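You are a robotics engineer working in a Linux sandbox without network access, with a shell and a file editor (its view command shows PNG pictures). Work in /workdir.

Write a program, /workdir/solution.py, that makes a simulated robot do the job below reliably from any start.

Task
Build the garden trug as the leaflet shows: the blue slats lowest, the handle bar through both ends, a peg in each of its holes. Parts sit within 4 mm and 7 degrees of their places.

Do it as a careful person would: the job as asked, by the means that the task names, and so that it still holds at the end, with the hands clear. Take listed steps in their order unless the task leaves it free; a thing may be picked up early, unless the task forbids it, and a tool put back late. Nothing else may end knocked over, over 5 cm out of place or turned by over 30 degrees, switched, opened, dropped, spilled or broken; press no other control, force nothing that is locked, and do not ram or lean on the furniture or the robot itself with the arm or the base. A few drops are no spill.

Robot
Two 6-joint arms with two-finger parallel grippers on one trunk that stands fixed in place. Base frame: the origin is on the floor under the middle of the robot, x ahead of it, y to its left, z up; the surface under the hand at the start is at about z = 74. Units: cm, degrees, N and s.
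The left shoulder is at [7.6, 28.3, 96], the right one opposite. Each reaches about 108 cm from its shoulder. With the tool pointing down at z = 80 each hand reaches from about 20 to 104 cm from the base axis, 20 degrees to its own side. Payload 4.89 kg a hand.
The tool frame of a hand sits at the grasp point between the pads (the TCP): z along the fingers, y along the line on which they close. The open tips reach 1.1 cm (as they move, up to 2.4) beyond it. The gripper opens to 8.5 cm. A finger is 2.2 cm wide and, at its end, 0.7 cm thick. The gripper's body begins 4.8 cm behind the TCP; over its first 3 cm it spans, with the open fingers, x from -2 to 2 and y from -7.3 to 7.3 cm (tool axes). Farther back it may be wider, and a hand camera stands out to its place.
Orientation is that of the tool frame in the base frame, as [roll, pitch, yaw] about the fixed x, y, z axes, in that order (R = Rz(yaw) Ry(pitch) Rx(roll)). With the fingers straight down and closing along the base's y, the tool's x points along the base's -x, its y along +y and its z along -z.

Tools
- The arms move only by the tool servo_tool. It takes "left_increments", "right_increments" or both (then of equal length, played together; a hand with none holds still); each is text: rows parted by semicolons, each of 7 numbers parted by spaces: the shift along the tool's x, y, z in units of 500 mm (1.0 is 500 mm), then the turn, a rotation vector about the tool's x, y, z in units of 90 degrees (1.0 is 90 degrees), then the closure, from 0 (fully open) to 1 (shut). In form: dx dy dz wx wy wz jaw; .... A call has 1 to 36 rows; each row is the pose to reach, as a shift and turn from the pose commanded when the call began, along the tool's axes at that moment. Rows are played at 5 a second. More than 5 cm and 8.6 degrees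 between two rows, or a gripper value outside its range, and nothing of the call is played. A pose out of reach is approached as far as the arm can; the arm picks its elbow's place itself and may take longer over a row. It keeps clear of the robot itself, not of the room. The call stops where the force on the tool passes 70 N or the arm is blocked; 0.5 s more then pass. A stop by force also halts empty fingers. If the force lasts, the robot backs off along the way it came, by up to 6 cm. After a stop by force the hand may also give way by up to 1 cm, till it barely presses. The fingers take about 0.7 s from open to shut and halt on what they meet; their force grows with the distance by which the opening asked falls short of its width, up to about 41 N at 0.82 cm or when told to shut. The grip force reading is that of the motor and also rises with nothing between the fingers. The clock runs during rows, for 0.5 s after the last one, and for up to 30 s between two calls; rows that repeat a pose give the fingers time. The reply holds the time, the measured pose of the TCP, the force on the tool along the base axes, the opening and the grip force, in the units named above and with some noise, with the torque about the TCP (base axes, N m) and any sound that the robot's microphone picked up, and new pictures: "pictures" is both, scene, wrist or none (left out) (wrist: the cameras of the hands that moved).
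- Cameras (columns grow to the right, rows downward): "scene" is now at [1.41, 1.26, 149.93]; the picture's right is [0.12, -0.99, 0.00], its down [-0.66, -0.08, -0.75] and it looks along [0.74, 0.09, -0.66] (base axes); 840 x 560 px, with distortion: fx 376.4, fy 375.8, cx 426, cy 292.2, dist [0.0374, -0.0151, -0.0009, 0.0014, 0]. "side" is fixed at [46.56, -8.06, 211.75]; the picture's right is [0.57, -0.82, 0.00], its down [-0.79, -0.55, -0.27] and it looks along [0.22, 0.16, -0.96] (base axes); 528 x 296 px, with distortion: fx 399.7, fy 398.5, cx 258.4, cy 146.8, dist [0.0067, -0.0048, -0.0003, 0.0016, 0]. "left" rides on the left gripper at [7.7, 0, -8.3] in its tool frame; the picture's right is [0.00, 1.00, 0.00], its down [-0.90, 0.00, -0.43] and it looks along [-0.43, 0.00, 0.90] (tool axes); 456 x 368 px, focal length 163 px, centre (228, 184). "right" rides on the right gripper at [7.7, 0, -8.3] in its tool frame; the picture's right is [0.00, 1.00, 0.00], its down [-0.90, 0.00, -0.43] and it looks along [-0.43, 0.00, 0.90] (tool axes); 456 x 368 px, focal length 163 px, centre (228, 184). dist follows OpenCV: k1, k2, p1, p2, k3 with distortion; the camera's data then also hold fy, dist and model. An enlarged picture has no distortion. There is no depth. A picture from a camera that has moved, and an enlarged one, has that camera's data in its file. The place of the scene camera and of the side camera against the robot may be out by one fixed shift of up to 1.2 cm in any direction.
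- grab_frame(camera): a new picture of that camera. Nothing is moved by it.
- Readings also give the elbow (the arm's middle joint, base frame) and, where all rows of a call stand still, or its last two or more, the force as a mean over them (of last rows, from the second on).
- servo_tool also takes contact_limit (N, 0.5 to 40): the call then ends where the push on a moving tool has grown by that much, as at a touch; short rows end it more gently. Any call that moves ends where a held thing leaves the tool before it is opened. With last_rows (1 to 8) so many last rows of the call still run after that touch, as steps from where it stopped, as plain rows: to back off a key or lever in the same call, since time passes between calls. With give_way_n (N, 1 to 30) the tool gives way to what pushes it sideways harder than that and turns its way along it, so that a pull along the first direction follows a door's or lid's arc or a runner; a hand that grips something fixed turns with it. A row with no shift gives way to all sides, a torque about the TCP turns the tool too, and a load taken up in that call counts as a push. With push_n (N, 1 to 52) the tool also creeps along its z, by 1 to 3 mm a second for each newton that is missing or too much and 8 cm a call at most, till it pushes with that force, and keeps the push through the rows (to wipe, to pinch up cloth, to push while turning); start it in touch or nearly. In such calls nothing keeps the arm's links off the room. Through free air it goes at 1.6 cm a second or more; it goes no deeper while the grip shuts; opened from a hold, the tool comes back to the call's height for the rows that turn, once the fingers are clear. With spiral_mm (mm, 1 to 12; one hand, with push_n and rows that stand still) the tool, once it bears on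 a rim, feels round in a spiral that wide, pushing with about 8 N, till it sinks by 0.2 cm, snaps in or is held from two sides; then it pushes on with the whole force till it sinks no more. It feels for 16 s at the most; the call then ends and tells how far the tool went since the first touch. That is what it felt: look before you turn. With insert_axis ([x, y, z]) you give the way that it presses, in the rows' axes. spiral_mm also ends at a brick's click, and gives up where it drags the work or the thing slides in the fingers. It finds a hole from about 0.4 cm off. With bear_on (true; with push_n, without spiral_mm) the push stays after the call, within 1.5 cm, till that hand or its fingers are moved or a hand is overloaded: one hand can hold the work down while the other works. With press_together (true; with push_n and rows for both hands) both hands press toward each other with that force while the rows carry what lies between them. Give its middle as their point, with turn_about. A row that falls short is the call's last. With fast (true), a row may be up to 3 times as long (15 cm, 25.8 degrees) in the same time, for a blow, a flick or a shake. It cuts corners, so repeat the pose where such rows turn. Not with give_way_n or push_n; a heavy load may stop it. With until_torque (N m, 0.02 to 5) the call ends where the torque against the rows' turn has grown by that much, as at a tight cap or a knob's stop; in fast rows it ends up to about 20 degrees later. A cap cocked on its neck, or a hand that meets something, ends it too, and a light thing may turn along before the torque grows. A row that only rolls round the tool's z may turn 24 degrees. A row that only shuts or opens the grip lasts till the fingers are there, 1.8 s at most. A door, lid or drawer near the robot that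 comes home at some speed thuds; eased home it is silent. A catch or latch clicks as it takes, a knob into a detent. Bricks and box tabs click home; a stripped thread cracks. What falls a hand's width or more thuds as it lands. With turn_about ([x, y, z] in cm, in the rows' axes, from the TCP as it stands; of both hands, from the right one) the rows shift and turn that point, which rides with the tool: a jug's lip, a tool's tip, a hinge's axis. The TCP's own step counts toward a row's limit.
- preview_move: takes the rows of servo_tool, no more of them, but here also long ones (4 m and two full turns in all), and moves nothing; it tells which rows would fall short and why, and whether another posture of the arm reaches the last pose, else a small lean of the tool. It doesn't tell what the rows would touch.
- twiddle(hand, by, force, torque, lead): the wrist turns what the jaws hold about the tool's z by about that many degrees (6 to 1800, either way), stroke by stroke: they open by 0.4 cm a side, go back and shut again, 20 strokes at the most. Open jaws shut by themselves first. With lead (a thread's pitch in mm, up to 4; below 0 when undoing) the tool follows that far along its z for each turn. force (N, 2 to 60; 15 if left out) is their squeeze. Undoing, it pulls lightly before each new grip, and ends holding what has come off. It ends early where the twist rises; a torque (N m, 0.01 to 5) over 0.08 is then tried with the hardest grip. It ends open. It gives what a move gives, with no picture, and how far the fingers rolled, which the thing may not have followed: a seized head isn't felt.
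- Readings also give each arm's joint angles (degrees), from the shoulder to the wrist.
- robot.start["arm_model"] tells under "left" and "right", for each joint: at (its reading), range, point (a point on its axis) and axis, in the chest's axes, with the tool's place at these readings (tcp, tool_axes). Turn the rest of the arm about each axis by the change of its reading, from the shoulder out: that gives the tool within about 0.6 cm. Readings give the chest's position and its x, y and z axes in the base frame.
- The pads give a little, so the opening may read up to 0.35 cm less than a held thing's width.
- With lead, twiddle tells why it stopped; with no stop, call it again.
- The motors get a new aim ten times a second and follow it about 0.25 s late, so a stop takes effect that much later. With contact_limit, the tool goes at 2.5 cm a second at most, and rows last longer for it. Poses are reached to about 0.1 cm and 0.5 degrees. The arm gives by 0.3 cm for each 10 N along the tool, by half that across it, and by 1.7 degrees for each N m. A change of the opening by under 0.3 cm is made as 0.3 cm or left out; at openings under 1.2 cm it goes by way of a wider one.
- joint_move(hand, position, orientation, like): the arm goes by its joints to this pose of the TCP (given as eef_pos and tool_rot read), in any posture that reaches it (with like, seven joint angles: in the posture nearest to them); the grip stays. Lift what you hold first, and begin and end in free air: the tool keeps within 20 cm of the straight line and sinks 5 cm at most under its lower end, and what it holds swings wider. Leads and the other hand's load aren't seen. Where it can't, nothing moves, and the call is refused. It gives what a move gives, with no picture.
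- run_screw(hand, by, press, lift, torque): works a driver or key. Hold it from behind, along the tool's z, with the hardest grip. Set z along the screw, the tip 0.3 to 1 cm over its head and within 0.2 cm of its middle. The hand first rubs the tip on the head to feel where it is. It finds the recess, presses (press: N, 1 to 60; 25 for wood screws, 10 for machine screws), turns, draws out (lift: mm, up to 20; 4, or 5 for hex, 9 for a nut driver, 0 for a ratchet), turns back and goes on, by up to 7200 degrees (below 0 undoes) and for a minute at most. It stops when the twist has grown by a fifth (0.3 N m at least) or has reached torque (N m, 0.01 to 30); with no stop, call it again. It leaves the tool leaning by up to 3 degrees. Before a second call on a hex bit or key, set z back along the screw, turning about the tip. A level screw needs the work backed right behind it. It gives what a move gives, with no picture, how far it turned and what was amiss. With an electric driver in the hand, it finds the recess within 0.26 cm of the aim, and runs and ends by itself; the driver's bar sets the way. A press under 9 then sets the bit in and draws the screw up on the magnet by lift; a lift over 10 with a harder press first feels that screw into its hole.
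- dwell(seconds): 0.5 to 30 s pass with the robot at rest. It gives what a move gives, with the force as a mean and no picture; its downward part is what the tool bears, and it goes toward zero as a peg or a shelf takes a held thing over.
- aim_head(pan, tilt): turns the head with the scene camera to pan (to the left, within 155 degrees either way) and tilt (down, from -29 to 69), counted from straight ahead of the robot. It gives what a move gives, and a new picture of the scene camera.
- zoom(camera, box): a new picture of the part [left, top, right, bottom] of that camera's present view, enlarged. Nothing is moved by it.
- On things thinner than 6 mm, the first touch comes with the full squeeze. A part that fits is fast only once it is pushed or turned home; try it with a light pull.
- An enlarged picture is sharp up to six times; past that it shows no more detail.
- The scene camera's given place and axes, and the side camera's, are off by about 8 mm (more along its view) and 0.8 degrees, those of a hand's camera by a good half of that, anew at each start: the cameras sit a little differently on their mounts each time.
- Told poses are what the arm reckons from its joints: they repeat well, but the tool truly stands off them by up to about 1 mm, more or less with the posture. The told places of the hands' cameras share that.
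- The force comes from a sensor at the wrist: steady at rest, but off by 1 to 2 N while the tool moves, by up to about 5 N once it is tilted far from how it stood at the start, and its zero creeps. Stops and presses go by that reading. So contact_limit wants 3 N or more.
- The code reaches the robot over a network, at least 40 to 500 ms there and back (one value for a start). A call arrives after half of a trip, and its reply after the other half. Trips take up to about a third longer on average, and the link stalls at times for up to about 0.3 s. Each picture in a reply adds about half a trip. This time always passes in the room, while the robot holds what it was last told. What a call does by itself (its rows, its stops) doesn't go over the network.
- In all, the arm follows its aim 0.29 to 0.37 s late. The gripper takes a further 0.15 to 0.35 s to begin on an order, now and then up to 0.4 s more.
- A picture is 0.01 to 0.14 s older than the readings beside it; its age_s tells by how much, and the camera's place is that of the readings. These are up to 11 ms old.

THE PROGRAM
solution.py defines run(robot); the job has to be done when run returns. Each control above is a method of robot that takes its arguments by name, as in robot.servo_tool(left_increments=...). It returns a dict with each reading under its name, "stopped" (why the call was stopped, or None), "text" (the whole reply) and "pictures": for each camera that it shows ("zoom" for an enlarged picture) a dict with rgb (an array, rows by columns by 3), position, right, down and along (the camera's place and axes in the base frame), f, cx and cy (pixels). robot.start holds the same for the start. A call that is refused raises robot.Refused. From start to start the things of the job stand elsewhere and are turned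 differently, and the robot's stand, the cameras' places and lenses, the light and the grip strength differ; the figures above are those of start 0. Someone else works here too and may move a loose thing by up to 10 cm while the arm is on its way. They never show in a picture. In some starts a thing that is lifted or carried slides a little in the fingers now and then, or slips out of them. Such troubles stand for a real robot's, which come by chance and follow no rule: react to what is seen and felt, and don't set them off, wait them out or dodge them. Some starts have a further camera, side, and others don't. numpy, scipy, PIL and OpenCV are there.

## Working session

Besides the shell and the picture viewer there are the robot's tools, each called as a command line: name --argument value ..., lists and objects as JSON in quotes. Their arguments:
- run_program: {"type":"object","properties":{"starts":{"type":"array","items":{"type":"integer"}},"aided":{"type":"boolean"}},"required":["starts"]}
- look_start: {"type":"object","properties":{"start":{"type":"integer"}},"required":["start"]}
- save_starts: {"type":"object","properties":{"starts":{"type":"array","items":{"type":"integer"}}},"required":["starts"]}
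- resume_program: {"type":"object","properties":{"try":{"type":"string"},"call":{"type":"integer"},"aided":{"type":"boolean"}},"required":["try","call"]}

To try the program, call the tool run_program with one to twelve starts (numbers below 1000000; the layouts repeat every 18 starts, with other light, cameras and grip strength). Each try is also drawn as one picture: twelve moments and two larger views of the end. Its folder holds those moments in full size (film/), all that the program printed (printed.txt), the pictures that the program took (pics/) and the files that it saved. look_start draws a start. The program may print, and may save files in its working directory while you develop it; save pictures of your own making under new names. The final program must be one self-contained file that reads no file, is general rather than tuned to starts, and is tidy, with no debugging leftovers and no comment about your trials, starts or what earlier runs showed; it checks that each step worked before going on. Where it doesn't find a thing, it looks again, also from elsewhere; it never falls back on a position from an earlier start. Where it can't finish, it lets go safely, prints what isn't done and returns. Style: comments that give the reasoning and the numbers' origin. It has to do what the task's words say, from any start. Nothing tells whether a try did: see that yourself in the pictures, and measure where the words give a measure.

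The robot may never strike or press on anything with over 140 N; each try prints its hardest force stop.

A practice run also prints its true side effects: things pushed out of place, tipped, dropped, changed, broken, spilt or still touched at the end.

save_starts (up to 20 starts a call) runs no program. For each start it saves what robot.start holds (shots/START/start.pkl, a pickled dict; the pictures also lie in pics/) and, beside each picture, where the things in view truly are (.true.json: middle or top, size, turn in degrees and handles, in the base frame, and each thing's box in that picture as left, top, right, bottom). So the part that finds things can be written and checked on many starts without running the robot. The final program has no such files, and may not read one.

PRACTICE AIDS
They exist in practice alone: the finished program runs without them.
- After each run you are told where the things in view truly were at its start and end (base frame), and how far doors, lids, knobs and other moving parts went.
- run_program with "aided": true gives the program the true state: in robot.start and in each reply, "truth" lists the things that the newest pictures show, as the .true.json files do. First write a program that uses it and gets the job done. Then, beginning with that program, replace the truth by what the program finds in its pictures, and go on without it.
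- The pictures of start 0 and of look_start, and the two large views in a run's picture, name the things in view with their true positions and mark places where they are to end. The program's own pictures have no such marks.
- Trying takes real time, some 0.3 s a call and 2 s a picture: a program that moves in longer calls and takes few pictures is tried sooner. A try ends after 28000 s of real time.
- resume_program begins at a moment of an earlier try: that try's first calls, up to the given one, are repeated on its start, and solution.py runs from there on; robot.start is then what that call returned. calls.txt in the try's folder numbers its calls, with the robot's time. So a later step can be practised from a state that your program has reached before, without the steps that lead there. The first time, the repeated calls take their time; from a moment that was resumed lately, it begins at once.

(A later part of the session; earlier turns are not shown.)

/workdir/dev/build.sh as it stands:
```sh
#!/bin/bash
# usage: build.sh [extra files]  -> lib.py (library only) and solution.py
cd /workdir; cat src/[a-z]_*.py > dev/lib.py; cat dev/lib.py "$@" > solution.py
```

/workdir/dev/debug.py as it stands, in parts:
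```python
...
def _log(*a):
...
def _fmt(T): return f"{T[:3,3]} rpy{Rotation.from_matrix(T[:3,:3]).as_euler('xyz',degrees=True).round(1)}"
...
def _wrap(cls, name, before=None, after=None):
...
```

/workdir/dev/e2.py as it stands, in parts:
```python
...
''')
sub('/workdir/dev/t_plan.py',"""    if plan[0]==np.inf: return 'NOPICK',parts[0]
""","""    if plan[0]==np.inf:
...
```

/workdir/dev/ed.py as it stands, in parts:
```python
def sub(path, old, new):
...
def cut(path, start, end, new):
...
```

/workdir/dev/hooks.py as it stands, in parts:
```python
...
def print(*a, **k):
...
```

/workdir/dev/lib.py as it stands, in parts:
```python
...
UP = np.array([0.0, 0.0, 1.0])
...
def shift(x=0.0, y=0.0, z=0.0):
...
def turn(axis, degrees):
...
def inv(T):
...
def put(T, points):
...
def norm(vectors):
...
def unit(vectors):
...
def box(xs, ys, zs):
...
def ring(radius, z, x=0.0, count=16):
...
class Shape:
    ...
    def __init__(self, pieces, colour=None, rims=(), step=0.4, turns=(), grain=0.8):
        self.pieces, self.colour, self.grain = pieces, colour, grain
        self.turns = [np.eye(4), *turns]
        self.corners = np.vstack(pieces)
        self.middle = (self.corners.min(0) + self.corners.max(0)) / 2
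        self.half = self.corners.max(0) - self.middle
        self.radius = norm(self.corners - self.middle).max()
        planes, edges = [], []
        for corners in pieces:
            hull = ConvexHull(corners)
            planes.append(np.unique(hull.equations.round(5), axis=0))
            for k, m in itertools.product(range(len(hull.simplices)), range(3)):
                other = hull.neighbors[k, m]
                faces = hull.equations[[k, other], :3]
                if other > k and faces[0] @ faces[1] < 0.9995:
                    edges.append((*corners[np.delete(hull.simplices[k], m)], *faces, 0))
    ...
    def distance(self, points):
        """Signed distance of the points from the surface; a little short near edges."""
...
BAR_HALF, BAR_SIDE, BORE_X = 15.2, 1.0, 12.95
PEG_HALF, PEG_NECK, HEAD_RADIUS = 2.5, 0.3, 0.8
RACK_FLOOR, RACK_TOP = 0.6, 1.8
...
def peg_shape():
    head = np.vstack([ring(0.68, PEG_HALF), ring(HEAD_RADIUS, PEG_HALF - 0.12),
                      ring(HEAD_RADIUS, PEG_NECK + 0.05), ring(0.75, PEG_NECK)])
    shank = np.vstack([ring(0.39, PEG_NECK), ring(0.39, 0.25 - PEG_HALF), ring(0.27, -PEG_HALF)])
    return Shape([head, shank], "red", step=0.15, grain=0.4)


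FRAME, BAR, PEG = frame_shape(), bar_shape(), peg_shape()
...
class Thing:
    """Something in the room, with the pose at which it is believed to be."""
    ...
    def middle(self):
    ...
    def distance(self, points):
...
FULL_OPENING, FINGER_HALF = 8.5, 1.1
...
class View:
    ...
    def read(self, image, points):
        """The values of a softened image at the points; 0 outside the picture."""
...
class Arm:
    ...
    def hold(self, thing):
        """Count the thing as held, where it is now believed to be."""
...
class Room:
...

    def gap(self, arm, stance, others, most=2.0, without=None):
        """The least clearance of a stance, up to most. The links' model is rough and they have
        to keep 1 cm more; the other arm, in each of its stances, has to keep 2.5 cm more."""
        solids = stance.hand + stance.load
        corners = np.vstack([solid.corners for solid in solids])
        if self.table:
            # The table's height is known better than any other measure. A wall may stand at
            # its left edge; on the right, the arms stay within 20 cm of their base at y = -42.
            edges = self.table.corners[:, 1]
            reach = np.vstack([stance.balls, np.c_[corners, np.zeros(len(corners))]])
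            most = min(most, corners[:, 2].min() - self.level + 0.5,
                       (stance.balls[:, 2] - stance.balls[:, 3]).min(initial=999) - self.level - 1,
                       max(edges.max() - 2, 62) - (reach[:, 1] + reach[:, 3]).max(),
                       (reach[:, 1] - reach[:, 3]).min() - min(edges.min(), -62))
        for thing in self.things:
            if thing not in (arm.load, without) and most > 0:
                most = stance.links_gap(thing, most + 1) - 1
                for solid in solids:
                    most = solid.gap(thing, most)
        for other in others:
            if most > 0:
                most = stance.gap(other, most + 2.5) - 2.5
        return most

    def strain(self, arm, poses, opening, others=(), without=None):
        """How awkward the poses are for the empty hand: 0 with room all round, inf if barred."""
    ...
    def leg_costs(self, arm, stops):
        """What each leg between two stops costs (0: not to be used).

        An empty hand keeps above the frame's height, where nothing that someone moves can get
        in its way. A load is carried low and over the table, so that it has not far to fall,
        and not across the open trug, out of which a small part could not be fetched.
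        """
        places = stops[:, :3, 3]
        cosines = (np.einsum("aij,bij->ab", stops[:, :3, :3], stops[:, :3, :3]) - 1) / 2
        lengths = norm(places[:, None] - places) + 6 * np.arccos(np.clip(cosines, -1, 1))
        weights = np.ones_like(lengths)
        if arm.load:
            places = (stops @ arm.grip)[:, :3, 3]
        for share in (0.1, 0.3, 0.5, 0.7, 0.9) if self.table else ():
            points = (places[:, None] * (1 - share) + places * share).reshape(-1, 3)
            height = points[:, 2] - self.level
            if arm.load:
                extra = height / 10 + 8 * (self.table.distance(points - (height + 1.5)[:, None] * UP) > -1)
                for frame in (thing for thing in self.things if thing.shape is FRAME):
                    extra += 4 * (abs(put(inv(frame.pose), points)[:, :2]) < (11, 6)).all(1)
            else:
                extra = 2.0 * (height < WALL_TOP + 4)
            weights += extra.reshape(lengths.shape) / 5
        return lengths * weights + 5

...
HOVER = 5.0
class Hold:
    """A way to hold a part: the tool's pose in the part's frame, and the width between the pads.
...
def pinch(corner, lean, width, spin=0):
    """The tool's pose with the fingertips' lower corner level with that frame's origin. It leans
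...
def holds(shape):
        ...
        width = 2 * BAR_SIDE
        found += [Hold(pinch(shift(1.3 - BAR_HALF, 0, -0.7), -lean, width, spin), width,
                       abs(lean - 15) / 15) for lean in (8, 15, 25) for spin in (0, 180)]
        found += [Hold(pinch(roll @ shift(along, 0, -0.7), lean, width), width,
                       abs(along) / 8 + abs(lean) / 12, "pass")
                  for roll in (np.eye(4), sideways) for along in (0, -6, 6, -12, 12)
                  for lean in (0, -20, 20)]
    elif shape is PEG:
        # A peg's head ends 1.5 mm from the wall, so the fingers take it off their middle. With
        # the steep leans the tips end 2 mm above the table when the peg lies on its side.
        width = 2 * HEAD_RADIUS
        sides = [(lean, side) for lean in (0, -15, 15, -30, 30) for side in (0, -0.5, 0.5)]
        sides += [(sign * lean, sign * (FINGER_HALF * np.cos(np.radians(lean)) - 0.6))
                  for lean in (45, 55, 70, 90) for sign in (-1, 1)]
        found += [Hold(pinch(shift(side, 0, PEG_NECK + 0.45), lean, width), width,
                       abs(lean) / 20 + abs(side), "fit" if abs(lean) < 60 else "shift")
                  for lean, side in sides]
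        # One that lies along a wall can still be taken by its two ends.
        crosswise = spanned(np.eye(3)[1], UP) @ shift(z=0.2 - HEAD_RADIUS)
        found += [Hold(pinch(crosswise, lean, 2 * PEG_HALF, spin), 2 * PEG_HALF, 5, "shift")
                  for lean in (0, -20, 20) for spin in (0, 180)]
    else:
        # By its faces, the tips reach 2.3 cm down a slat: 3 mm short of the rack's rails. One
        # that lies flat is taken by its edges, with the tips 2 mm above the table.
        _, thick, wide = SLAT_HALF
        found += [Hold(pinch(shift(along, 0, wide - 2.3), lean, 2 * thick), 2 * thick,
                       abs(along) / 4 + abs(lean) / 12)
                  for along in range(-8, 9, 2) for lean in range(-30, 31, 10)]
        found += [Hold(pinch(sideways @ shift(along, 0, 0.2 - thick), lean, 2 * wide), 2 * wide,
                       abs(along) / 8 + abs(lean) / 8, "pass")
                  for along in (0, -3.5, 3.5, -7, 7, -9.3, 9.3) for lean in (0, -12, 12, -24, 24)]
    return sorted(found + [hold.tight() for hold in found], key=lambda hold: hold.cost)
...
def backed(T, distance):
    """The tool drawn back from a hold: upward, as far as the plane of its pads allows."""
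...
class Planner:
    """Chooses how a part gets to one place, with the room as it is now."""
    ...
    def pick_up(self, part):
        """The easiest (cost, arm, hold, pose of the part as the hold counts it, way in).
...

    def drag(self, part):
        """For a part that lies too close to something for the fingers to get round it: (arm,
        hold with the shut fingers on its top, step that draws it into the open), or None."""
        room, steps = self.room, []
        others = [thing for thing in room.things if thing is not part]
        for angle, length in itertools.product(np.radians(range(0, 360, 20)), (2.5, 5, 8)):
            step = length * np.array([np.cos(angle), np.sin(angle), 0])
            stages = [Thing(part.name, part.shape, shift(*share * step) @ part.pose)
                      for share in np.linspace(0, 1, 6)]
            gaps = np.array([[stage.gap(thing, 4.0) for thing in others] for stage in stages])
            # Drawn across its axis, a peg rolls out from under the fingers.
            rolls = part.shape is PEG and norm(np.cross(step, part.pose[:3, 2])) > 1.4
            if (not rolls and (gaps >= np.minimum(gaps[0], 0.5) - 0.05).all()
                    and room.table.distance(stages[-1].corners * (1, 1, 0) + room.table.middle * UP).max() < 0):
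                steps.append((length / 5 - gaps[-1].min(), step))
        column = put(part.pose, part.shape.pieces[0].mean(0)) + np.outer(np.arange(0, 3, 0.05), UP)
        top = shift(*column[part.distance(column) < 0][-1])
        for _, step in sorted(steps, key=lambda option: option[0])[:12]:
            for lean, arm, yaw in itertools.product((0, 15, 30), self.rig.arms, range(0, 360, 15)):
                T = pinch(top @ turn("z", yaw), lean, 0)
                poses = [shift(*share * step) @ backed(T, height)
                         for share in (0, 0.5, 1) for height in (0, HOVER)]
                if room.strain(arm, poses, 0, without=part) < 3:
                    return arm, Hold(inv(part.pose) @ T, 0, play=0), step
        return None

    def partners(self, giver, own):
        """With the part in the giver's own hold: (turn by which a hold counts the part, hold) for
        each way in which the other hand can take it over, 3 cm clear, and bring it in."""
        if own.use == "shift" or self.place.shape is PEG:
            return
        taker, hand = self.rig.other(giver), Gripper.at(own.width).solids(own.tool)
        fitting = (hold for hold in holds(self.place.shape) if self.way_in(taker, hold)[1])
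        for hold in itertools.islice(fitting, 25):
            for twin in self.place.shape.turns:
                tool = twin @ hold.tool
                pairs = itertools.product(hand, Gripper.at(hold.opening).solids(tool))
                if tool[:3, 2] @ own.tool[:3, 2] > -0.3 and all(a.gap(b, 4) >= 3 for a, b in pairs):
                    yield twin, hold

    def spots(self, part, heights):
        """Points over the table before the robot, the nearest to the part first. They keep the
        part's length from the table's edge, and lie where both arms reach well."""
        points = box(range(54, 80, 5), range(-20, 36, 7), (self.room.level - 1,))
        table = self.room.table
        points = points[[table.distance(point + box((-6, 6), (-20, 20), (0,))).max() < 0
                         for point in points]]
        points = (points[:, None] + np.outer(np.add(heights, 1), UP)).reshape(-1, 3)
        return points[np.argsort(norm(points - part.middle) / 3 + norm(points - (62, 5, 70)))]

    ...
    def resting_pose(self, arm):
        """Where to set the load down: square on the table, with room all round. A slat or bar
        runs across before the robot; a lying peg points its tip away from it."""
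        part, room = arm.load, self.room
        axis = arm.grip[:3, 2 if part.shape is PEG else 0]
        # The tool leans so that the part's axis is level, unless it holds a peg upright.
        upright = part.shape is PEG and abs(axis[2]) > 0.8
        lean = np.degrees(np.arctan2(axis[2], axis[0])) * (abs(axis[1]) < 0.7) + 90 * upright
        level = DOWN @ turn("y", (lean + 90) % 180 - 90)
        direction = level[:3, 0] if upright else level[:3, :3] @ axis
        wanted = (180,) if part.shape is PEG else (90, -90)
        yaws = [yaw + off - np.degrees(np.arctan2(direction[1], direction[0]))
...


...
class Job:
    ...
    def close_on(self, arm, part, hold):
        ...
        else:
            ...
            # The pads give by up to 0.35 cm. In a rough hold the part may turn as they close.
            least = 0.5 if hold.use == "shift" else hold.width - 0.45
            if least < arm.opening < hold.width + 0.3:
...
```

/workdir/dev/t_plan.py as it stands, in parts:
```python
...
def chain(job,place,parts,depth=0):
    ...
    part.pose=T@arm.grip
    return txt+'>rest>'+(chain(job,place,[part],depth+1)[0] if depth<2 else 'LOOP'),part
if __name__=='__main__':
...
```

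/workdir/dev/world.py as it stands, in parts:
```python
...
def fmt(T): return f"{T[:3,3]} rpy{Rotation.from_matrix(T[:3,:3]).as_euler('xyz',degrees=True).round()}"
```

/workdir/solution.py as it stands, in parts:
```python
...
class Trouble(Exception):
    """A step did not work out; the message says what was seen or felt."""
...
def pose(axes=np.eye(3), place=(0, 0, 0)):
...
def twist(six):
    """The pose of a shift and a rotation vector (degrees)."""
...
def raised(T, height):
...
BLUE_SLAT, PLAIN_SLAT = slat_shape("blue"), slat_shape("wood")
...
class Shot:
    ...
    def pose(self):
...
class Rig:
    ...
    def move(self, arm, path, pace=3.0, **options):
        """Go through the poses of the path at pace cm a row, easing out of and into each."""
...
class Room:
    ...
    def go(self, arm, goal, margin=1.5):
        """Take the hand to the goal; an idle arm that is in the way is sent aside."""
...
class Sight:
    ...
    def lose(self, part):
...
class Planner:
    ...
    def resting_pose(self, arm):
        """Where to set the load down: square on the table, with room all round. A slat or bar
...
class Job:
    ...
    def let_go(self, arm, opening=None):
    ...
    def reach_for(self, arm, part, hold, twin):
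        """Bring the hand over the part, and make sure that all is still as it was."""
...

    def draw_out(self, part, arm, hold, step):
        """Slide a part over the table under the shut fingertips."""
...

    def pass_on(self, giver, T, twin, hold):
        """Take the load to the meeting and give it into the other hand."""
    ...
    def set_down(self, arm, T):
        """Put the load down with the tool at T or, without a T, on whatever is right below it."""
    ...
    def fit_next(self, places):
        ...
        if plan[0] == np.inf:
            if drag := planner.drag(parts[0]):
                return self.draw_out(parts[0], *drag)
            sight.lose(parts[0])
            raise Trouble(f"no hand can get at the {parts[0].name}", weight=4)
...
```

```bash
cd /workdir/dev; cat > e3.py <<'E'
from ed import *
cut('g','    def drag(self','    def partners(','''    def drag(self, part):
        """For a part that lies too close to something for the fingers to get round it: (arm,
        hold with the shut fingers on its top, step that draws it to where they can), or None."""
        room, start = self.room, part.pose
        others = [thing for thing in room.things if thing is not part]
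        column = put(start, part.shape.pieces[0].mean(0)) + np.outer(np.arange(0, 3, 0.05), UP)
        top = shift(*column[part.distance(column) < 0][-1])
        touches = [(arm, T) for lean in (0, 15, 30) for arm in self.rig.arms
                   for T in (pinch(top @ turn("z", yaw), lean, 0) for yaw in range(0, 360, 15))
                   if room.strain(arm, [T, backed(T, HOVER)], 0, without=part) < 3]
        for length, angle in itertools.product((3, 5, 8, 12), range(0, 360, 15)):
            step = put(turn("z", angle), (length, 0, 0))
            moves = [shift(*share * step) for share in np.linspace(0, 1, 6)]
            stages = [Thing(part.name, part.shape, move @ start) for move in moves]
            gaps = np.array([[stage.gap(thing, 0.3) for thing in others] for stage in stages])
            # Drawn across its axis, a peg rolls out from under the fingers.
            if (part.shape is PEG and norm(np.cross(step, start[:3, 2])) > 1.6
                    or (gaps < gaps[0] - 0.05).any() or not room.above_table(stages[-1].corners)):
                continue
            for arm, T in touches:
                if room.strain(arm, [move @ T for move in moves], 0, without=part) < 3:
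                    # It is planned a centimetre short, since the fingers may slip a little.
                    part.pose = shift(*(step - unit(step))) @ start
                    cost, part.pose = self.pick_up(part)[0], start
                    if cost < np.inf:
                        return arm, Hold(inv(start) @ T, 0, play=0), step
                    break
        return None

''')
sub('e','''    def gap(self, arm, stance''','''    def above_table(self, points):
        """Which of the points have the table under them, 1 cm or more from its edge."""
        return self.table.distance(points * (1, 1, 0) + self.table.middle * UP) < -1

    def gap(self, arm, stance''')
sub('g','''not room.above_table(stages[-1].corners)):''','''not room.above_table(stages[-1].corners).all()):''')
sub('e','''extra = height / 10 + 8 * (self.table.distance(points - (height + 1.5)[:, None] * UP) > -1)''','''extra = height / 10 + 8 * ~self.above_table(points)''')
sub('g','''        points = box(range(54, 80, 5), range(-20, 36, 7), (self.room.level - 1,))
        table = self.room.table
        points = points[[table.distance(point + box((-6, 6), (-20, 20), (0,))).max() < 0
                         for point in points]]
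        points = (points[:, None] + np.outer(np.add(heights, 1), UP)).reshape(-1, 3)
''','''        points = box(range(54, 80, 5), range(-20, 36, 7), np.add(heights, self.room.level))
        points = points[[self.room.above_table(point + box((-5, 5), (-19, 19), (0,))).all()
                         for point in points]]
''')
sub('/workdir/dev/t_plan.py',"if depth<2 else 'LOOP'","if depth<3 else 'LOOP'")
E
python3 e3.py; ./build.sh; (timeout 560 python3 t_lost.py 2 9 10 11 12 13 14 15 16 17 > ../tmp/l1.txt 2>&1 &  timeout 560 python3 t_lost.py 1 0 1 2 3 4 5 6 7 8 > ../tmp/l2.txt 2>&1; wait); cat ../tmp/l1.txt ../tmp/l2.txt
```

```text
9 ['DRAG[-0. -3.] 1s>15r>pass', "NOPICK[102.0, 40.0, ('frame', 3.9, 170), ('rack', 4.0, 177), ('leaflet', 0.5, 177)]", 'DRAG[0.8 2.9] 0s>DRAG[-2.1 -7.7] 3s>25r>rest>6l'] 11
10 ["NOPICK[75.0, -12.0, ('rack', 0.6, 47), ('block', 0.5, 47)]"] 4
11 ['DRAG[-0.8 -2.9] 1s>22r>pass', 'DRAG[-0.8 -2.9] 1s>15r>pass', "NOPICK[84.0, 9.0, ('frame', 0.1, 108), ('blue slat', 3.6, 108), ('blue slat', 3.2, 108), ('rack', 3.0, 109), ('rack', 3.5, 109)]"] 7
12 ['DRAG[3. 0.] 0s>DRAG[-2.9  0.8] 0s>28l>rest>6r'] 5
13 [] 4
14 ["NOPICK[96.0, 26.0, ('frame', 0.2, 4), ('blue slat', 1.3, 4), ('leaflet', 0.6, 173)]"] 5
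15 [] 4
16 ['DRAG[2.1 2.1] 1s>7l'] 6
17 [] 2
0 ['DRAG[3. 0.] 1s>24r>rest>5l', "NOPICK[90.0, 6.0, ('frame', 1.6, 139), ('blue slat', 3.0, 139), ('leaflet', 2.7, 137)]"] 6
1 [] 5
2 ["NOPICK[61.0, 12.0, ('frame', 1.9, 172), ('blue slat', 2.8, 172), ('bar', 0.1, 2), ('block', 1.9, 170)]"] 5
3 [] 5
4 ["NOPICK[75.0, 32.0, ('frame', 0.5, 65), ('blue slat', 2.1, 65)]"] 4
5 ['DRAG[-0.8  2.9] 2s>17l>pass', 'DRAG[-2.6  1.5] 3s>12l>pass'] 11
6 ["NOPICK[89.0, 11.0, ('frame', 1.4, 99), ('blue slat', 2.2, 99), ('peg', 3.9, 47), ('leaflet', 2.8, 99)]"] 4
7 [] 3
8 [] 3
```

```bash
cd /workdir/dev; cat > t_m.py <<'E'
from t_plan import *
d0=Planner.drag
def drag(self,part):
    r=d0(self,part)
    if r is None:
        room, start = self.room, part.pose
        others = [thing for thing in room.things if thing is not part]
        column = put(start, part.shape.pieces[0].mean(0)) + np.outer(np.arange(0, 3, 0.05), UP)
        top = shift(*column[part.distance(column) < 0][-1])
        touches = [(arm, T) for lean in (0, 15, 30) for arm in self.rig.arms
                   for T in (pinch(top @ turn("z", yaw), lean, 0) for yaw in range(0, 360, 15))
                   if room.strain(arm, [T, backed(T, HOVER)], 0, without=part) < 3]
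        fr=[t for t in room.things if t.shape is FRAME][0]
        print(part.name,'touches',len(touches),'in frame',fmt(inv(fr.pose)@start),'axis',(inv(fr.pose)@start)[:3,2])
        import collections;c=collections.Counter()
        for length, angle in itertools.product((3, 5, 8, 12), range(0, 360, 15)):
            step = put(turn("z", angle), (length, 0, 0))
            moves = [shift(*share * step) for share in np.linspace(0, 1, 6)]
            stages = [Thing(part.name, part.shape, move @ start) for move in moves]
            gaps = np.array([[stage.gap(thing, 0.3) for thing in others] for stage in stages])
            if part.shape is PEG and norm(np.cross(step, start[:3, 2])) > 1.6: c['rolls']+=1
            elif (gaps < gaps[0] - 0.05).any(): c['hits']+=1
            elif not any(room.strain(arm, [move @ T for move in moves], 0, without=part) < 3 for arm,T in touches): c['hand']+=1
            else: c['nopick']+=1
        print('   ',c)
    return r
Planner.drag=drag
exec(open('t_lost.py').read())
E
python3 t_m.py 2 9 10 11 12 13 14 > ../tmp/l1.txt 2>&1 & python3 t_m.py 1 0 1 2 3 4 5 6 > ../tmp/l2.txt 2>&1; wait; cat ../tmp/l1.txt ../tmp/l2.txt
```

```text
plain slat touches 8 in frame [-20.6  13.6   0.5] rpy[ 90.   0. 170.] axis [0.2 1.  0. ]
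    Counter({'hits': 71, 'nopick': 25})
9 ['DRAG[-0. -3.] 1s>15r>pass', "NOPICK[102.0, 40.0, ('frame', 3.9, 170), ('rack', 4.0, 177), ('leaflet', 0.5, 177)]", 'DRAG[0.8 2.9] 1s>DRAG[-2.1 -7.7] 3s>25r>rest>6l'] 12
/workdir/dev/t_plan.py:7: UserWarning: Gimbal lock detected. Setting third angle to zero since it is not possible to uniquely determine all angles.
  t=time.time();d=pl.drag(parts[0])
peg touches 29 in frame [-20.9   9.    0.8] rpy[-41.  90.   0.] axis [0.8 0.7 0. ]
    Counter({'rolls': 76, 'hits': 19, 'nopick': 1})
10 ["NOPICK[75.0, -12.0, ('rack', 0.6, 47), ('block', 0.5, 47)]"] 5
peg touches 0 in frame [13.6 -1.5  0.8] rpy[-108.   90.    0.] axis [-0.3  0.9  0. ]
    Counter({'rolls': 78, 'hits': 10, 'hand': 8})
11 ['DRAG[-0.8 -2.9] 1s>22r>pass', 'DRAG[-0.8 -2.9] 1s>15r>pass', "NOPICK[84.0, 9.0, ('frame', 0.1, 108), ('blue slat', 3.6, 108), ('blue slat', 3.2, 108), ('rack', 3.0, 109), ('rack', 3.5, 109)]"] 7
12 ['DRAG[3. 0.] 0s>DRAG[-2.9  0.8] 0s>28l>rest>6r'] 5
13 [] 4
plain slat touches 9 in frame [-5.6  8.6  0.5] rpy[  90.    0. -175.] axis [-0.1  1.   0. ]
    Counter({'hits': 92, 'hand': 3, 'nopick': 1})
14 ["NOPICK[96.0, 26.0, ('frame', 0.2, 4), ('blue slat', 1.3, 4), ('leaflet', 0.6, 173)]"] 5
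/workdir/dev/t_plan.py:7: UserWarning: Gimbal lock detected. Setting third angle to zero since it is not possible to uniquely determine all angles.
  t=time.time();d=pl.drag(parts[0])
peg touches 2 in frame [10.9  9.3  0.8] rpy[-139.   90.    0.] axis [-0.8  0.7  0. ]
    Counter({'rolls': 78, 'hand': 8, 'hits': 8, 'nopick': 2})
0 ['DRAG[3. 0.] 1s>24r>rest>5l', "NOPICK[90.0, 6.0, ('frame', 1.6, 139), ('blue slat', 3.0, 139), ('leaflet', 2.7, 137)]"] 7
1 [] 5
plain slat touches 57 in frame [  9.5 -11.2   0.5] rpy[ 90.   0. 173.] axis [0.1 1.  0. ]
    Counter({'hits': 93, 'nopick': 3})
2 ["NOPICK[61.0, 12.0, ('frame', 1.9, 172), ('blue slat', 2.8, 172), ('bar', 0.1, 2), ('block', 1.9, 170)]"] 6
3 [] 5
peg touches 0 in frame [-14.2   1.3   0.8] rpy[-65.  90.   0.] axis [0.4 0.9 0. ]
    Counter({'rolls': 78, 'hand': 10, 'hits': 8})
4 ["NOPICK[75.0, 32.0, ('frame', 0.5, 65), ('blue slat', 2.1, 65)]"] 4
5 ['DRAG[-0.8  2.9] 2s>17l>pass', 'DRAG[-2.6  1.5] 3s>12l>pass'] 11
peg touches 11 in frame [11.2 10.   0.8] rpy[-99.  90.   0.] axis [-0.2  1.   0. ]
    Counter({'rolls': 78, 'hits': 17, 'hand': 1})
6 ["NOPICK[89.0, 11.0, ('frame', 1.4, 99), ('blue slat', 2.2, 99), ('peg', 3.9, 47), ('leaflet', 2.8, 99)]"] 5
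```

```bash
cd /workdir/dev; cat > e4.py <<'E'
from ed import *
cut('g','''        # A peg's head ends 1.5 mm from the wall''','''    else:
        # By its faces''','''        # A peg's head ends 1.5 mm from the wall, so the fingers take it off their middle. With
        # the steep leans the tips end 2 mm above the table when the peg lies on its side.
        width = 2 * HEAD_RADIUS
        sides = [(lean, side) for lean in (0, -15, 15, -30, 30) for side in (0, -0.5, 0.5)]
        sides += [(sign * lean, sign * (FINGER_HALF * np.cos(np.radians(lean)) - 0.6))
                  for lean in (45, 55) for sign in (-1, 1)]
        found += [Hold(pinch(shift(side, 0, PEG_NECK + 0.45), lean, width), width,
                       abs(lean) / 20 + abs(side)) for lean, side in sides]
        # One that lies in a tight spot is taken by its head, its neck, its shank or its two ends.
        lying = turn("y", 90) @ shift(z=0.2 - HEAD_RADIUS)
        grips = ((1.6, 0, width), (0.4, 0, width), (-1.2, 0, 2 * SHANK_RADIUS), (0, 90, 2 * PEG_HALF))
        found += [Hold(pinch(shift(z=at) @ lying @ turn("z", yaw), lean, width, spin), width,
                       3 + rank + abs(lean) / 20, "shift")
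                  for rank, (at, yaw, width) in enumerate(grips)
                  for lean in (0, -20, 20, -35, 35) for spin in (0, 180)]
''')
sub('a','PEG_HALF, PEG_NECK, HEAD_RADIUS = 2.5, 0.3, 0.8','PEG_HALF, PEG_NECK, HEAD_RADIUS, SHANK_RADIUS = 2.5, 0.3, 0.8, 0.39')
sub('a','''    shank = np.vstack([ring(0.39, PEG_NECK), ring(0.39, 0.25 - PEG_HALF), ring(0.27, -PEG_HALF)])''','''    shank = np.vstack([ring(SHANK_RADIUS, PEG_NECK), ring(SHANK_RADIUS, 0.25 - PEG_HALF),
                       ring(0.27, -PEG_HALF)])''')
sub('h','least = 0.5 if hold.use','least = 0.3 if hold.use')
sub('g','''for lean in (0, 15, 30) for arm in self.rig.arms''','''for lean in (0, -20, 20, -40, 40) for arm in self.rig.arms''')
sub('g','''            step = put(turn("z", angle), (length, 0, 0))
''','''            step = put(turn("z", angle), length * unit(axis * (1, 1, 0)))
''')
sub('g','''norm(np.cross(step, start[:3, 2])) > 1.6''','''norm(np.cross(step, axis)) > 1.6''')
sub('g','''        room, start = self.room, part.pose
''','''        room, start = self.room, part.pose
        axis = start[:3, part.shape.lengthwise]
''')
sub('g','''axis = arm.grip[:3, 2 if part.shape is PEG else 0]''','''axis = arm.grip[:3, part.shape.lengthwise]''')
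sub('a','''        self.radius = norm(self.corners - self.middle).max()
''','''        self.radius, self.lengthwise = norm(self.corners - self.middle).max(), self.half.argmax()
''')
E
python3 e4.py; ./build.sh; (timeout 560 python3 t_lost.py 2 9 10 11 12 13 14 15 16 17 > ../tmp/l1.txt 2>&1 &  timeout 560 python3 t_lost.py 1 0 1 2 3 4 5 6 7 8 > ../tmp/l2.txt 2>&1; wait); cat ../tmp/l1.txt ../tmp/l2.txt
```

```text
9 ['DRAG[-2.3  1.9] 2s>16r>pass', "NOPICK[102.0, 40.0, ('frame', 3.9, 170), ('rack', 4.0, 177), ('leaflet', 0.5, 177)]", "DRAG[0.5 3. ] 2s>NOPICK[85.0, -5.0, ('rack', 1.2, 155), ('block', 1.2, 155)]"] 15
10 ["NOPICK[75.0, -12.0, ('rack', 0.6, 47), ('block', 0.5, 47)]"] 5
11 ['DRAG[-1.   2.8] 1s>27l>rest>11r>pass', 'DRAG[-0.8 -2.9] 0s>15r>pass', "NOPICK[84.0, 9.0, ('frame', 0.1, 108), ('blue slat', 3.6, 108), ('blue slat', 3.2, 108), ('rack', 3.0, 109), ('rack', 3.5, 109)]"] 6
12 [] 4
13 [] 4
14 ["NOPICK[96.0, 26.0, ('frame', 0.2, 4), ('blue slat', 1.3, 4), ('leaflet', 0.6, 173)]"] 5
15 [] 4
16 [] 5
17 [] 2
0 ["NOPICK[90.0, 6.0, ('frame', 1.6, 139), ('blue slat', 3.0, 139), ('leaflet', 2.7, 137)]"] 7
1 [] 5
2 ['DRAG[1.9 2.3] 1s>15l>pass'] 5
3 [] 5
4 ['DRAG[3.  0.1] 1s>27l>rest>5l'] 5
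5 ['DRAG[-0.9  2.9] 3s>17l>pass', 'DRAG[-2.3  1.9] 2s>13l>pass'] 10
6 ["NOPICK[89.0, 11.0, ('frame', 1.4, 99), ('blue slat', 2.2, 99), ('peg', 3.9, 47), ('leaflet', 2.8, 99)]"] 5
7 [] 3
8 [] 3
```

```bash
cd /workdir/dev; cp ../src/g_plan.py ../tmp/g_press.py; cat > e5.py <<'E'
from ed import *
cut('g','    def drag(self','    def partners(','''    def drag(self, part):
        """For a part that lies too close to something for the fingers to get round it: (arm,
        hold with the shut fingers behind it, step that pushes it to where they can), or None."""
        room, start = self.room, part.pose
        others = [thing for thing in room.things if thing is not part]
        centre = put(start, part.shape.pieces[0].mean(0))
        for length, angle in itertools.product((4, 8, 12), range(0, 360, 15)):
            ahead = put(turn("z", angle), unit(start[:3, part.shape.lengthwise] * (1, 1, 0)))
            moves = [shift(*distance * ahead) for distance in np.linspace(0, length, 7)]
            stages = [Thing(part.name, part.shape, move @ start) for move in moves]
            gaps = np.array([[stage.gap(thing, 0.3) for thing in others] for stage in stages])
            if (gaps < gaps[0] - 0.1).any() or not room.above_table(stages[-1].corners).all():
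                continue
            # The fingertips, 2 mm above the table, start clear of the part, in line with its
            # weight. What they go before they touch it does not count.
            line = centre - np.outer(np.arange(0, 20, 0.1), ahead)
            corner = shift(*line[part.distance(line) > 1.9][0, :2], room.level + 0.2)
            part.pose = moves[-1] @ start
            cost, part.pose = self.pick_up(part)[0], start
            for lean, arm, yaw in itertools.product((0, -20, 20, -40, 40) * (cost < np.inf),
                                                    self.rig.arms, range(0, 360, 15)):
                T = pinch(corner @ turn("z", yaw), lean, 0)
                end = shift(*(length + 1) * ahead) @ T
                if (room.strain(arm, [T, backed(T, HOVER / 2), backed(T, HOVER)], 0)
                        + room.strain(arm, [*(move @ T for move in moves), end, backed(end, HOVER)], 0, without=part) < 6):
                    return arm, Hold(inv(start) @ T, 0, play=0), length * ahead
        return None

''')
E
python3 e5.py; sed -i 's/(cost < np.inf),/int(cost < np.inf),/' ../src/g_plan.py; ./build.sh; (timeout 560 python3 t_lost.py 2 9 10 11 12 13 14 15 16 17 > ../tmp/l1.txt 2>&1 &  timeout 560 python3 t_lost.py 1 0 1 2 3 4 5 6 7 8 > ../tmp/l2.txt 2>&1; wait); cat ../tmp/l1.txt ../tmp/l2.txt
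```

```text
9 ['DRAG[ 0.5 -4. ] 2s>15r>pass', "NOPICK[102.0, 40.0, ('frame', 3.9, 170), ('rack', 4.0, 177), ('leaflet', 0.5, 177)]", 'DRAG[-0.7 -3.9] 0s>27l>rest>6l'] 8
10 ['DRAG[-0.1  4. ] 1s>6r'] 5
11 ['DRAG[ 0.3 -4. ] 2s>14r>pass', "NOPICK[94.0, -0.0, ('frame', 1.0, 177), ('blue slat', 2.1, 177), ('rack', 1.0, 178), ('leaflet', 2.9, 178)]", "NOPICK[84.0, 9.0, ('frame', 0.1, 108), ('blue slat', 3.6, 108), ('blue slat', 3.2, 108), ('rack', 3.0, 109), ('rack', 3.5, 109)]"] 15
12 [] 4
13 [] 4
14 ["NOPICK[96.0, 26.0, ('frame', 0.2, 4), ('blue slat', 1.3, 4), ('leaflet', 0.6, 173)]"] 4
15 [] 4
16 [] 5
17 [] 2
0 ['DRAG[0.9 3.9] 1s>32l>rest>6r'] 6
1 [] 4
2 ["NOPICK[61.0, 12.0, ('frame', 1.9, 172), ('blue slat', 2.8, 172), ('bar', 0.1, 2), ('block', 1.9, 170)]"] 6
3 [] 5
4 ['DRAG[4.  0.2] 1s>27l>rest>5l'] 5
5 ['DRAG[ 0.1 -4. ] 6s>13l>pass', 'DRAG[-0.4  4. ] 0s>14l>pass'] 9
6 ['DRAG[-0.4 -4. ] 4s>27l>rest>5l'] 9
7 [] 3
8 [] 3
```

```bash
cd /workdir/dev; cat > e6.py <<'E'
from ed import *
cut('g','    def drag(self','    def partners(','''    def frees(self, part, step):
        """Whether the part can slide by that step, and then lies where a hand can get at it."""
        start, others = part.pose, [thing for thing in self.room.things if thing is not part]
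        stages = [Thing(part.name, part.shape, shift(*share * step) @ start)
                  for share in np.linspace(0, 1, 7)]
        gaps = np.array([[stage.gap(thing, 0.3) for thing in others] for stage in stages])
        if (gaps < gaps[0] - 0.1).any() or not self.room.above_table(stages[-1].corners).all():
            return False
        part.pose = stages[-1].pose
        cost, part.pose = self.pick_up(part)[0], start
        return cost < np.inf

    def push(self, part):
        """For a part that lies too close to something for the fingers to get round it: (arm,
        poses of the shut fingers before and after they push it into the open), or None."""
        room, centre = self.room, put(part.pose, part.shape.pieces[0].mean(0))
        axis = unit(part.pose[:3, part.shape.lengthwise] * (1, 1, 0) + 1e-6)
        for length, angle in itertools.product((4, 8, 12), range(0, 360, 15)):
            ahead = put(turn("z", angle), axis)
            if not self.frees(part, length * ahead):
                continue
            # The tips are 2 mm above the table, in line with the part's weight. They come down
            # 1.9 cm behind it and touch it after about 1 cm.
            line = centre - np.outer(np.arange(0, 20, 0.1), ahead)
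            corner = shift(*line[part.distance(line) > 1.9][0, :2], room.level + 0.2)
            for lean, arm, yaw in itertools.product((0, -20, 20, -40, 40), self.rig.arms,
                                                    range(0, 360, 15)):
                T = pinch(corner @ turn("z", yaw), lean, 0)
                path = [shift(*gone * ahead) @ T for gone in np.linspace(0, length + 1, 7)]
                if (room.strain(arm, [T, backed(T, HOVER / 2), backed(T, HOVER)], 0) < 3
                        and room.strain(arm, [*path, backed(path[-1], HOVER)], 0, (), part) < 3):
                    return arm, T, path[-1]
        return None

''')
cut('h','    def draw_out(self','    def pass_on(','''    def push_out(self, part, arm, start, end):
        """Push a part over the table. It may turn or roll on the way, so it is then looked for."""
        rig, T = self.rig, part.pose
        self.reach_for(arm, part, Hold(inv(T) @ start, 0, play=0), T)
        part.pose = end @ inv(start) @ T
        self.sight.lose(part)
        if not rig.move(arm, [start], 0.6, contact_limit=4.0):
            rig.move(arm, [end], 0.5, contact_limit=4.0)
        rig.move(arm, [backed(arm.aim, HOVER)], 1.0)

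''')
sub('h','''            if drag := planner.drag(parts[0]):
                return self.draw_out(parts[0], *drag)
''','''            if push := planner.push(parts[0]):
                self.push_out(parts[0], *push)
                return
''')
sub('/workdir/dev/t_plan.py',"""        t=time.time();d=pl.drag(parts[0])
        if not d or depth>2: return 'NOPICK',parts[0]
        parts[0].pose=shift(*d[2])@parts[0].pose
        return f'DRAG{d[2][:2]} ""","""        t=time.time();d=pl.push(parts[0])
        if not d or depth>2: return 'NOPICK',parts[0]
        st=(d[2]-d[1])[:3,3];parts[0].pose=shift(*st-unit(st))@parts[0].pose
        return f'DRAG{st[:2]} """)
E
python3 e6.py
cat >> hooks.py <<'E'
_wrap(Planner, 'push', after=lambda s, r, dt, part: _log('PUSH', part.name, _fmt(part.pose), r and (r[0].name, _fmt(r[1]), r[2][:3, 3]), f'cpu {dt:.1f}'))
E
cat > force_push.py <<'E'
_F = dict(done=set(), block=None)
_take0 = Job.take
def _take(self, arm, part, hold, twin, lift):
    _take0(self, arm, part, hold, twin, lift)
    if part.shape in (BLUE_SLAT, PEG) and part.shape not in _F['done']:
        _F['done'].add(part.shape)
        T = Planner(self.room, self.target).resting_pose(arm)
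        if part.shape is PEG: self.set_down(arm, T)
        else:
            axis = (T @ arm.grip)[:3, 0]; c = shift(*(T @ arm.grip)[:3, 3])
            T = raised(c @ twist(np.r_[0, 0, 0, axis * 35]) @ inv(c) @ T, 1.5)
            self.room.go(arm, raised(T, 3)); self.rig.move(arm, [T], 0.5); self.let_go(arm, 5); self.sight.lose(part)
        _F['block'] = part
        raise Trouble('laid down on purpose')
Job.take = _take
_pick0 = Planner.pick_up
def _pick(self, part):
    import sys
    if _F['block'] is not None and sys._getframe(1).f_code.co_name != 'frees': return (np.inf,)
    return _pick0(self, part)
Planner.pick_up = _pick
_push0 = Planner.push
def _push(self, part):
    part, _F['block'] = _F['block'] or part, None
    r = _push0(self, part); _F['part'] = part
    return r
Planner.push = _push
_po0 = Job.push_out
Job.push_out = lambda self, part, *a: _po0(self, _F['part'], *a)
E
./build.sh; (timeout 560 python3 t_lost.py 3 9 10 11 12 13 14 15 16 17 > ../tmp/l1.txt 2>&1 &  timeout 560 python3 t_lost.py 4 0 1 2 3 4 5 6 7 8 > ../tmp/l2.txt 2>&1; wait); cat ../tmp/l1.txt ../tmp/l2.txt; ./build.sh dev/debug.py dev/hooks.py dev/force_push.py; tail -5 ../solution.py
```

```text
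9 ["NOPICK[102.0, 31.0, ('frame', 3.4, 174), ('rack', 3.7, 1), ('leaflet', 0.5, 1)]"] 5
10 [] 4
11 [] 6
12 [] 3
13 ["NOPICK[94.0, -9.0, ('rack', 0.4, 7), ('peg', 2.0, 11)]"] 5
14 ["NOPICK[96.0, 6.0, ('frame', 0.2, 25), ('blue slat', 1.0, 25), ('rack', 3.7, 14), ('leaflet', 1.0, 14)]"] 4
15 ['DRAG[4.1 2.8] 1s>32r>rest>6r'] 6
16 [] 5
17 [] 4
0 ["NOPICK[90.0, 6.0, ('frame', 1.9, 54), ('blue slat', 2.5, 54), ('peg', 1.1, 160), ('leaflet', 1.8, 52)]", "NOPICK[90.0, 6.0, ('frame', 1.0, 113), ('blue slat', 1.8, 113), ('leaflet', 2.2, 111)]"] 11
1 ["NOPICK[94.0, 6.0, ('frame', 0.3, 29), ('blue slat', 1.1, 29), ('rack', 1.6, 7), ('peg', 0.3, 107), ('leaflet', 2.8, 7)]", "NOPICK[95.0, 11.0, ('frame', 3.3, 122), ('leaflet', 1.9, 100)]"] 11
2 [] 3
3 [] 3
4 ['DRAG[-0.5 13. ] 2s>18r>pass'] 6
5 [] 4
6 [] 5
7 [] 3
8 [] 2
    r = _push0(self, part); _F['part'] = part
    return r
Planner.push = _push
_po0 = Job.push_out
Job.push_out = lambda self, part, *a: _po0(self, _F['part'], *a)
```

run_program --starts '[22,25]'

```text
start 22: the program ran to its end; ended at 1204 s after 492 calls; force stops 0; side effects: none; picture: runs/013_start22/film.png
truly, at the start (base frame, cm): trug frame middle [73.1, 17.5, 83.0], turned -93.0 degrees; side slat middle [74.6, 47.5, 76.5], turned -90.0 degrees; side slat middle [74.6, -7.5, 76.5], turned -90.0 degrees; side slat middle [79.4, 47.5, 76.5], turned -90.0 degrees; side slat middle [79.4, -7.5, 76.5], turned -90.0 degrees; handle bar middle [56.6, -0.9, 75.0], turned 68.0 degrees; locking peg middle [83.6, 33.2, 76.5], turned 52.0 degrees; locking peg middle [85.1, 3.0, 76.5], turned 136.0 degrees
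truly, at the end (base frame, cm): trug frame middle [79.6, 19.5, 83.0], turned -93.0 degrees; side slat middle [74.9, 19.8, 77.1], turned -93.0 degrees; side slat middle [84.3, 19.3, 77.1], turned -93.0 degrees; side slat middle [84.2, 19.2, 80.9], turned 87.0 degrees; side slat middle [74.8, 19.8, 80.9], turned -93.0 degrees; handle bar middle [79.5, 19.5, 88.9], turned -93.0 degrees; locking peg middle [80.2, 32.4, 89.6], turned 42.0 degrees; locking peg middle [78.8, 6.6, 89.6], turned 148.0 degrees
[ 25] >>> Trouble: the cameras do not agree on where the frame stands.
[101] >>> Trouble: laid down on purpose.
[280] >>> Trouble: the plain slat does not sit in its place.
[346] >>> Trouble: the peg is not where it was.
[377] >>> Trouble: laid down on purpose.

start 25: the program ran to its end; ended at 1156 s after 538 calls; force stops 0; side effects: none; picture: runs/013_start25/film.png
truly, at the start (base frame, cm): trug frame middle [74.0, 12.6, 83.0], turned -93.0 degrees; side slat middle [74.6, 37.5, 76.5], turned -90.0 degrees; side slat middle [74.6, -17.5, 76.5], turned -90.0 degrees; side slat middle [79.4, 37.5, 76.5], turned -90.0 degrees; side slat middle [79.4, -17.5, 76.5], turned -90.0 degrees; handle bar middle [60.8, 19.8, 75.0], turned -104.0 degrees; locking peg middle [83.1, 1.3, 76.5], turned 67.0 degrees; locking peg middle [60.7, -2.2, 76.5], turned -81.0 degrees; leaflet middle [98.0, 20.7, 87.3], turned -94.0 degrees
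truly, at the end (base frame, cm): trug frame middle [73.8, 12.7, 83.0], turned -95.0 degrees; side slat middle [69.1, 13.2, 77.1], turned 85.0 degrees; side slat middle [78.5, 12.4, 77.1], turned 85.0 degrees; side slat middle [78.5, 12.4, 80.9], turned 86.0 degrees; side slat middle [69.2, 13.1, 80.9], turned -95.0 degrees; handle bar middle [73.8, 12.7, 88.9], turned -95.0 degrees; locking peg middle [72.8, -0.2, 89.6], turned 38.0 degrees; locking peg middle [74.9, 25.7, 89.6], turned -83.0 degrees
[ 58] >>> Trouble: laid down on purpose.
[182] >>> Trouble: the blue slat met something on its way in.
[200] >>> Trouble: the blue slat met something on its way in.
[214] >>> Trouble: the blue slat met something on its way in.
[278] >>> Trouble: the plain slat is not where it was.
[420] >>> Trouble: laid down on purpose.
```

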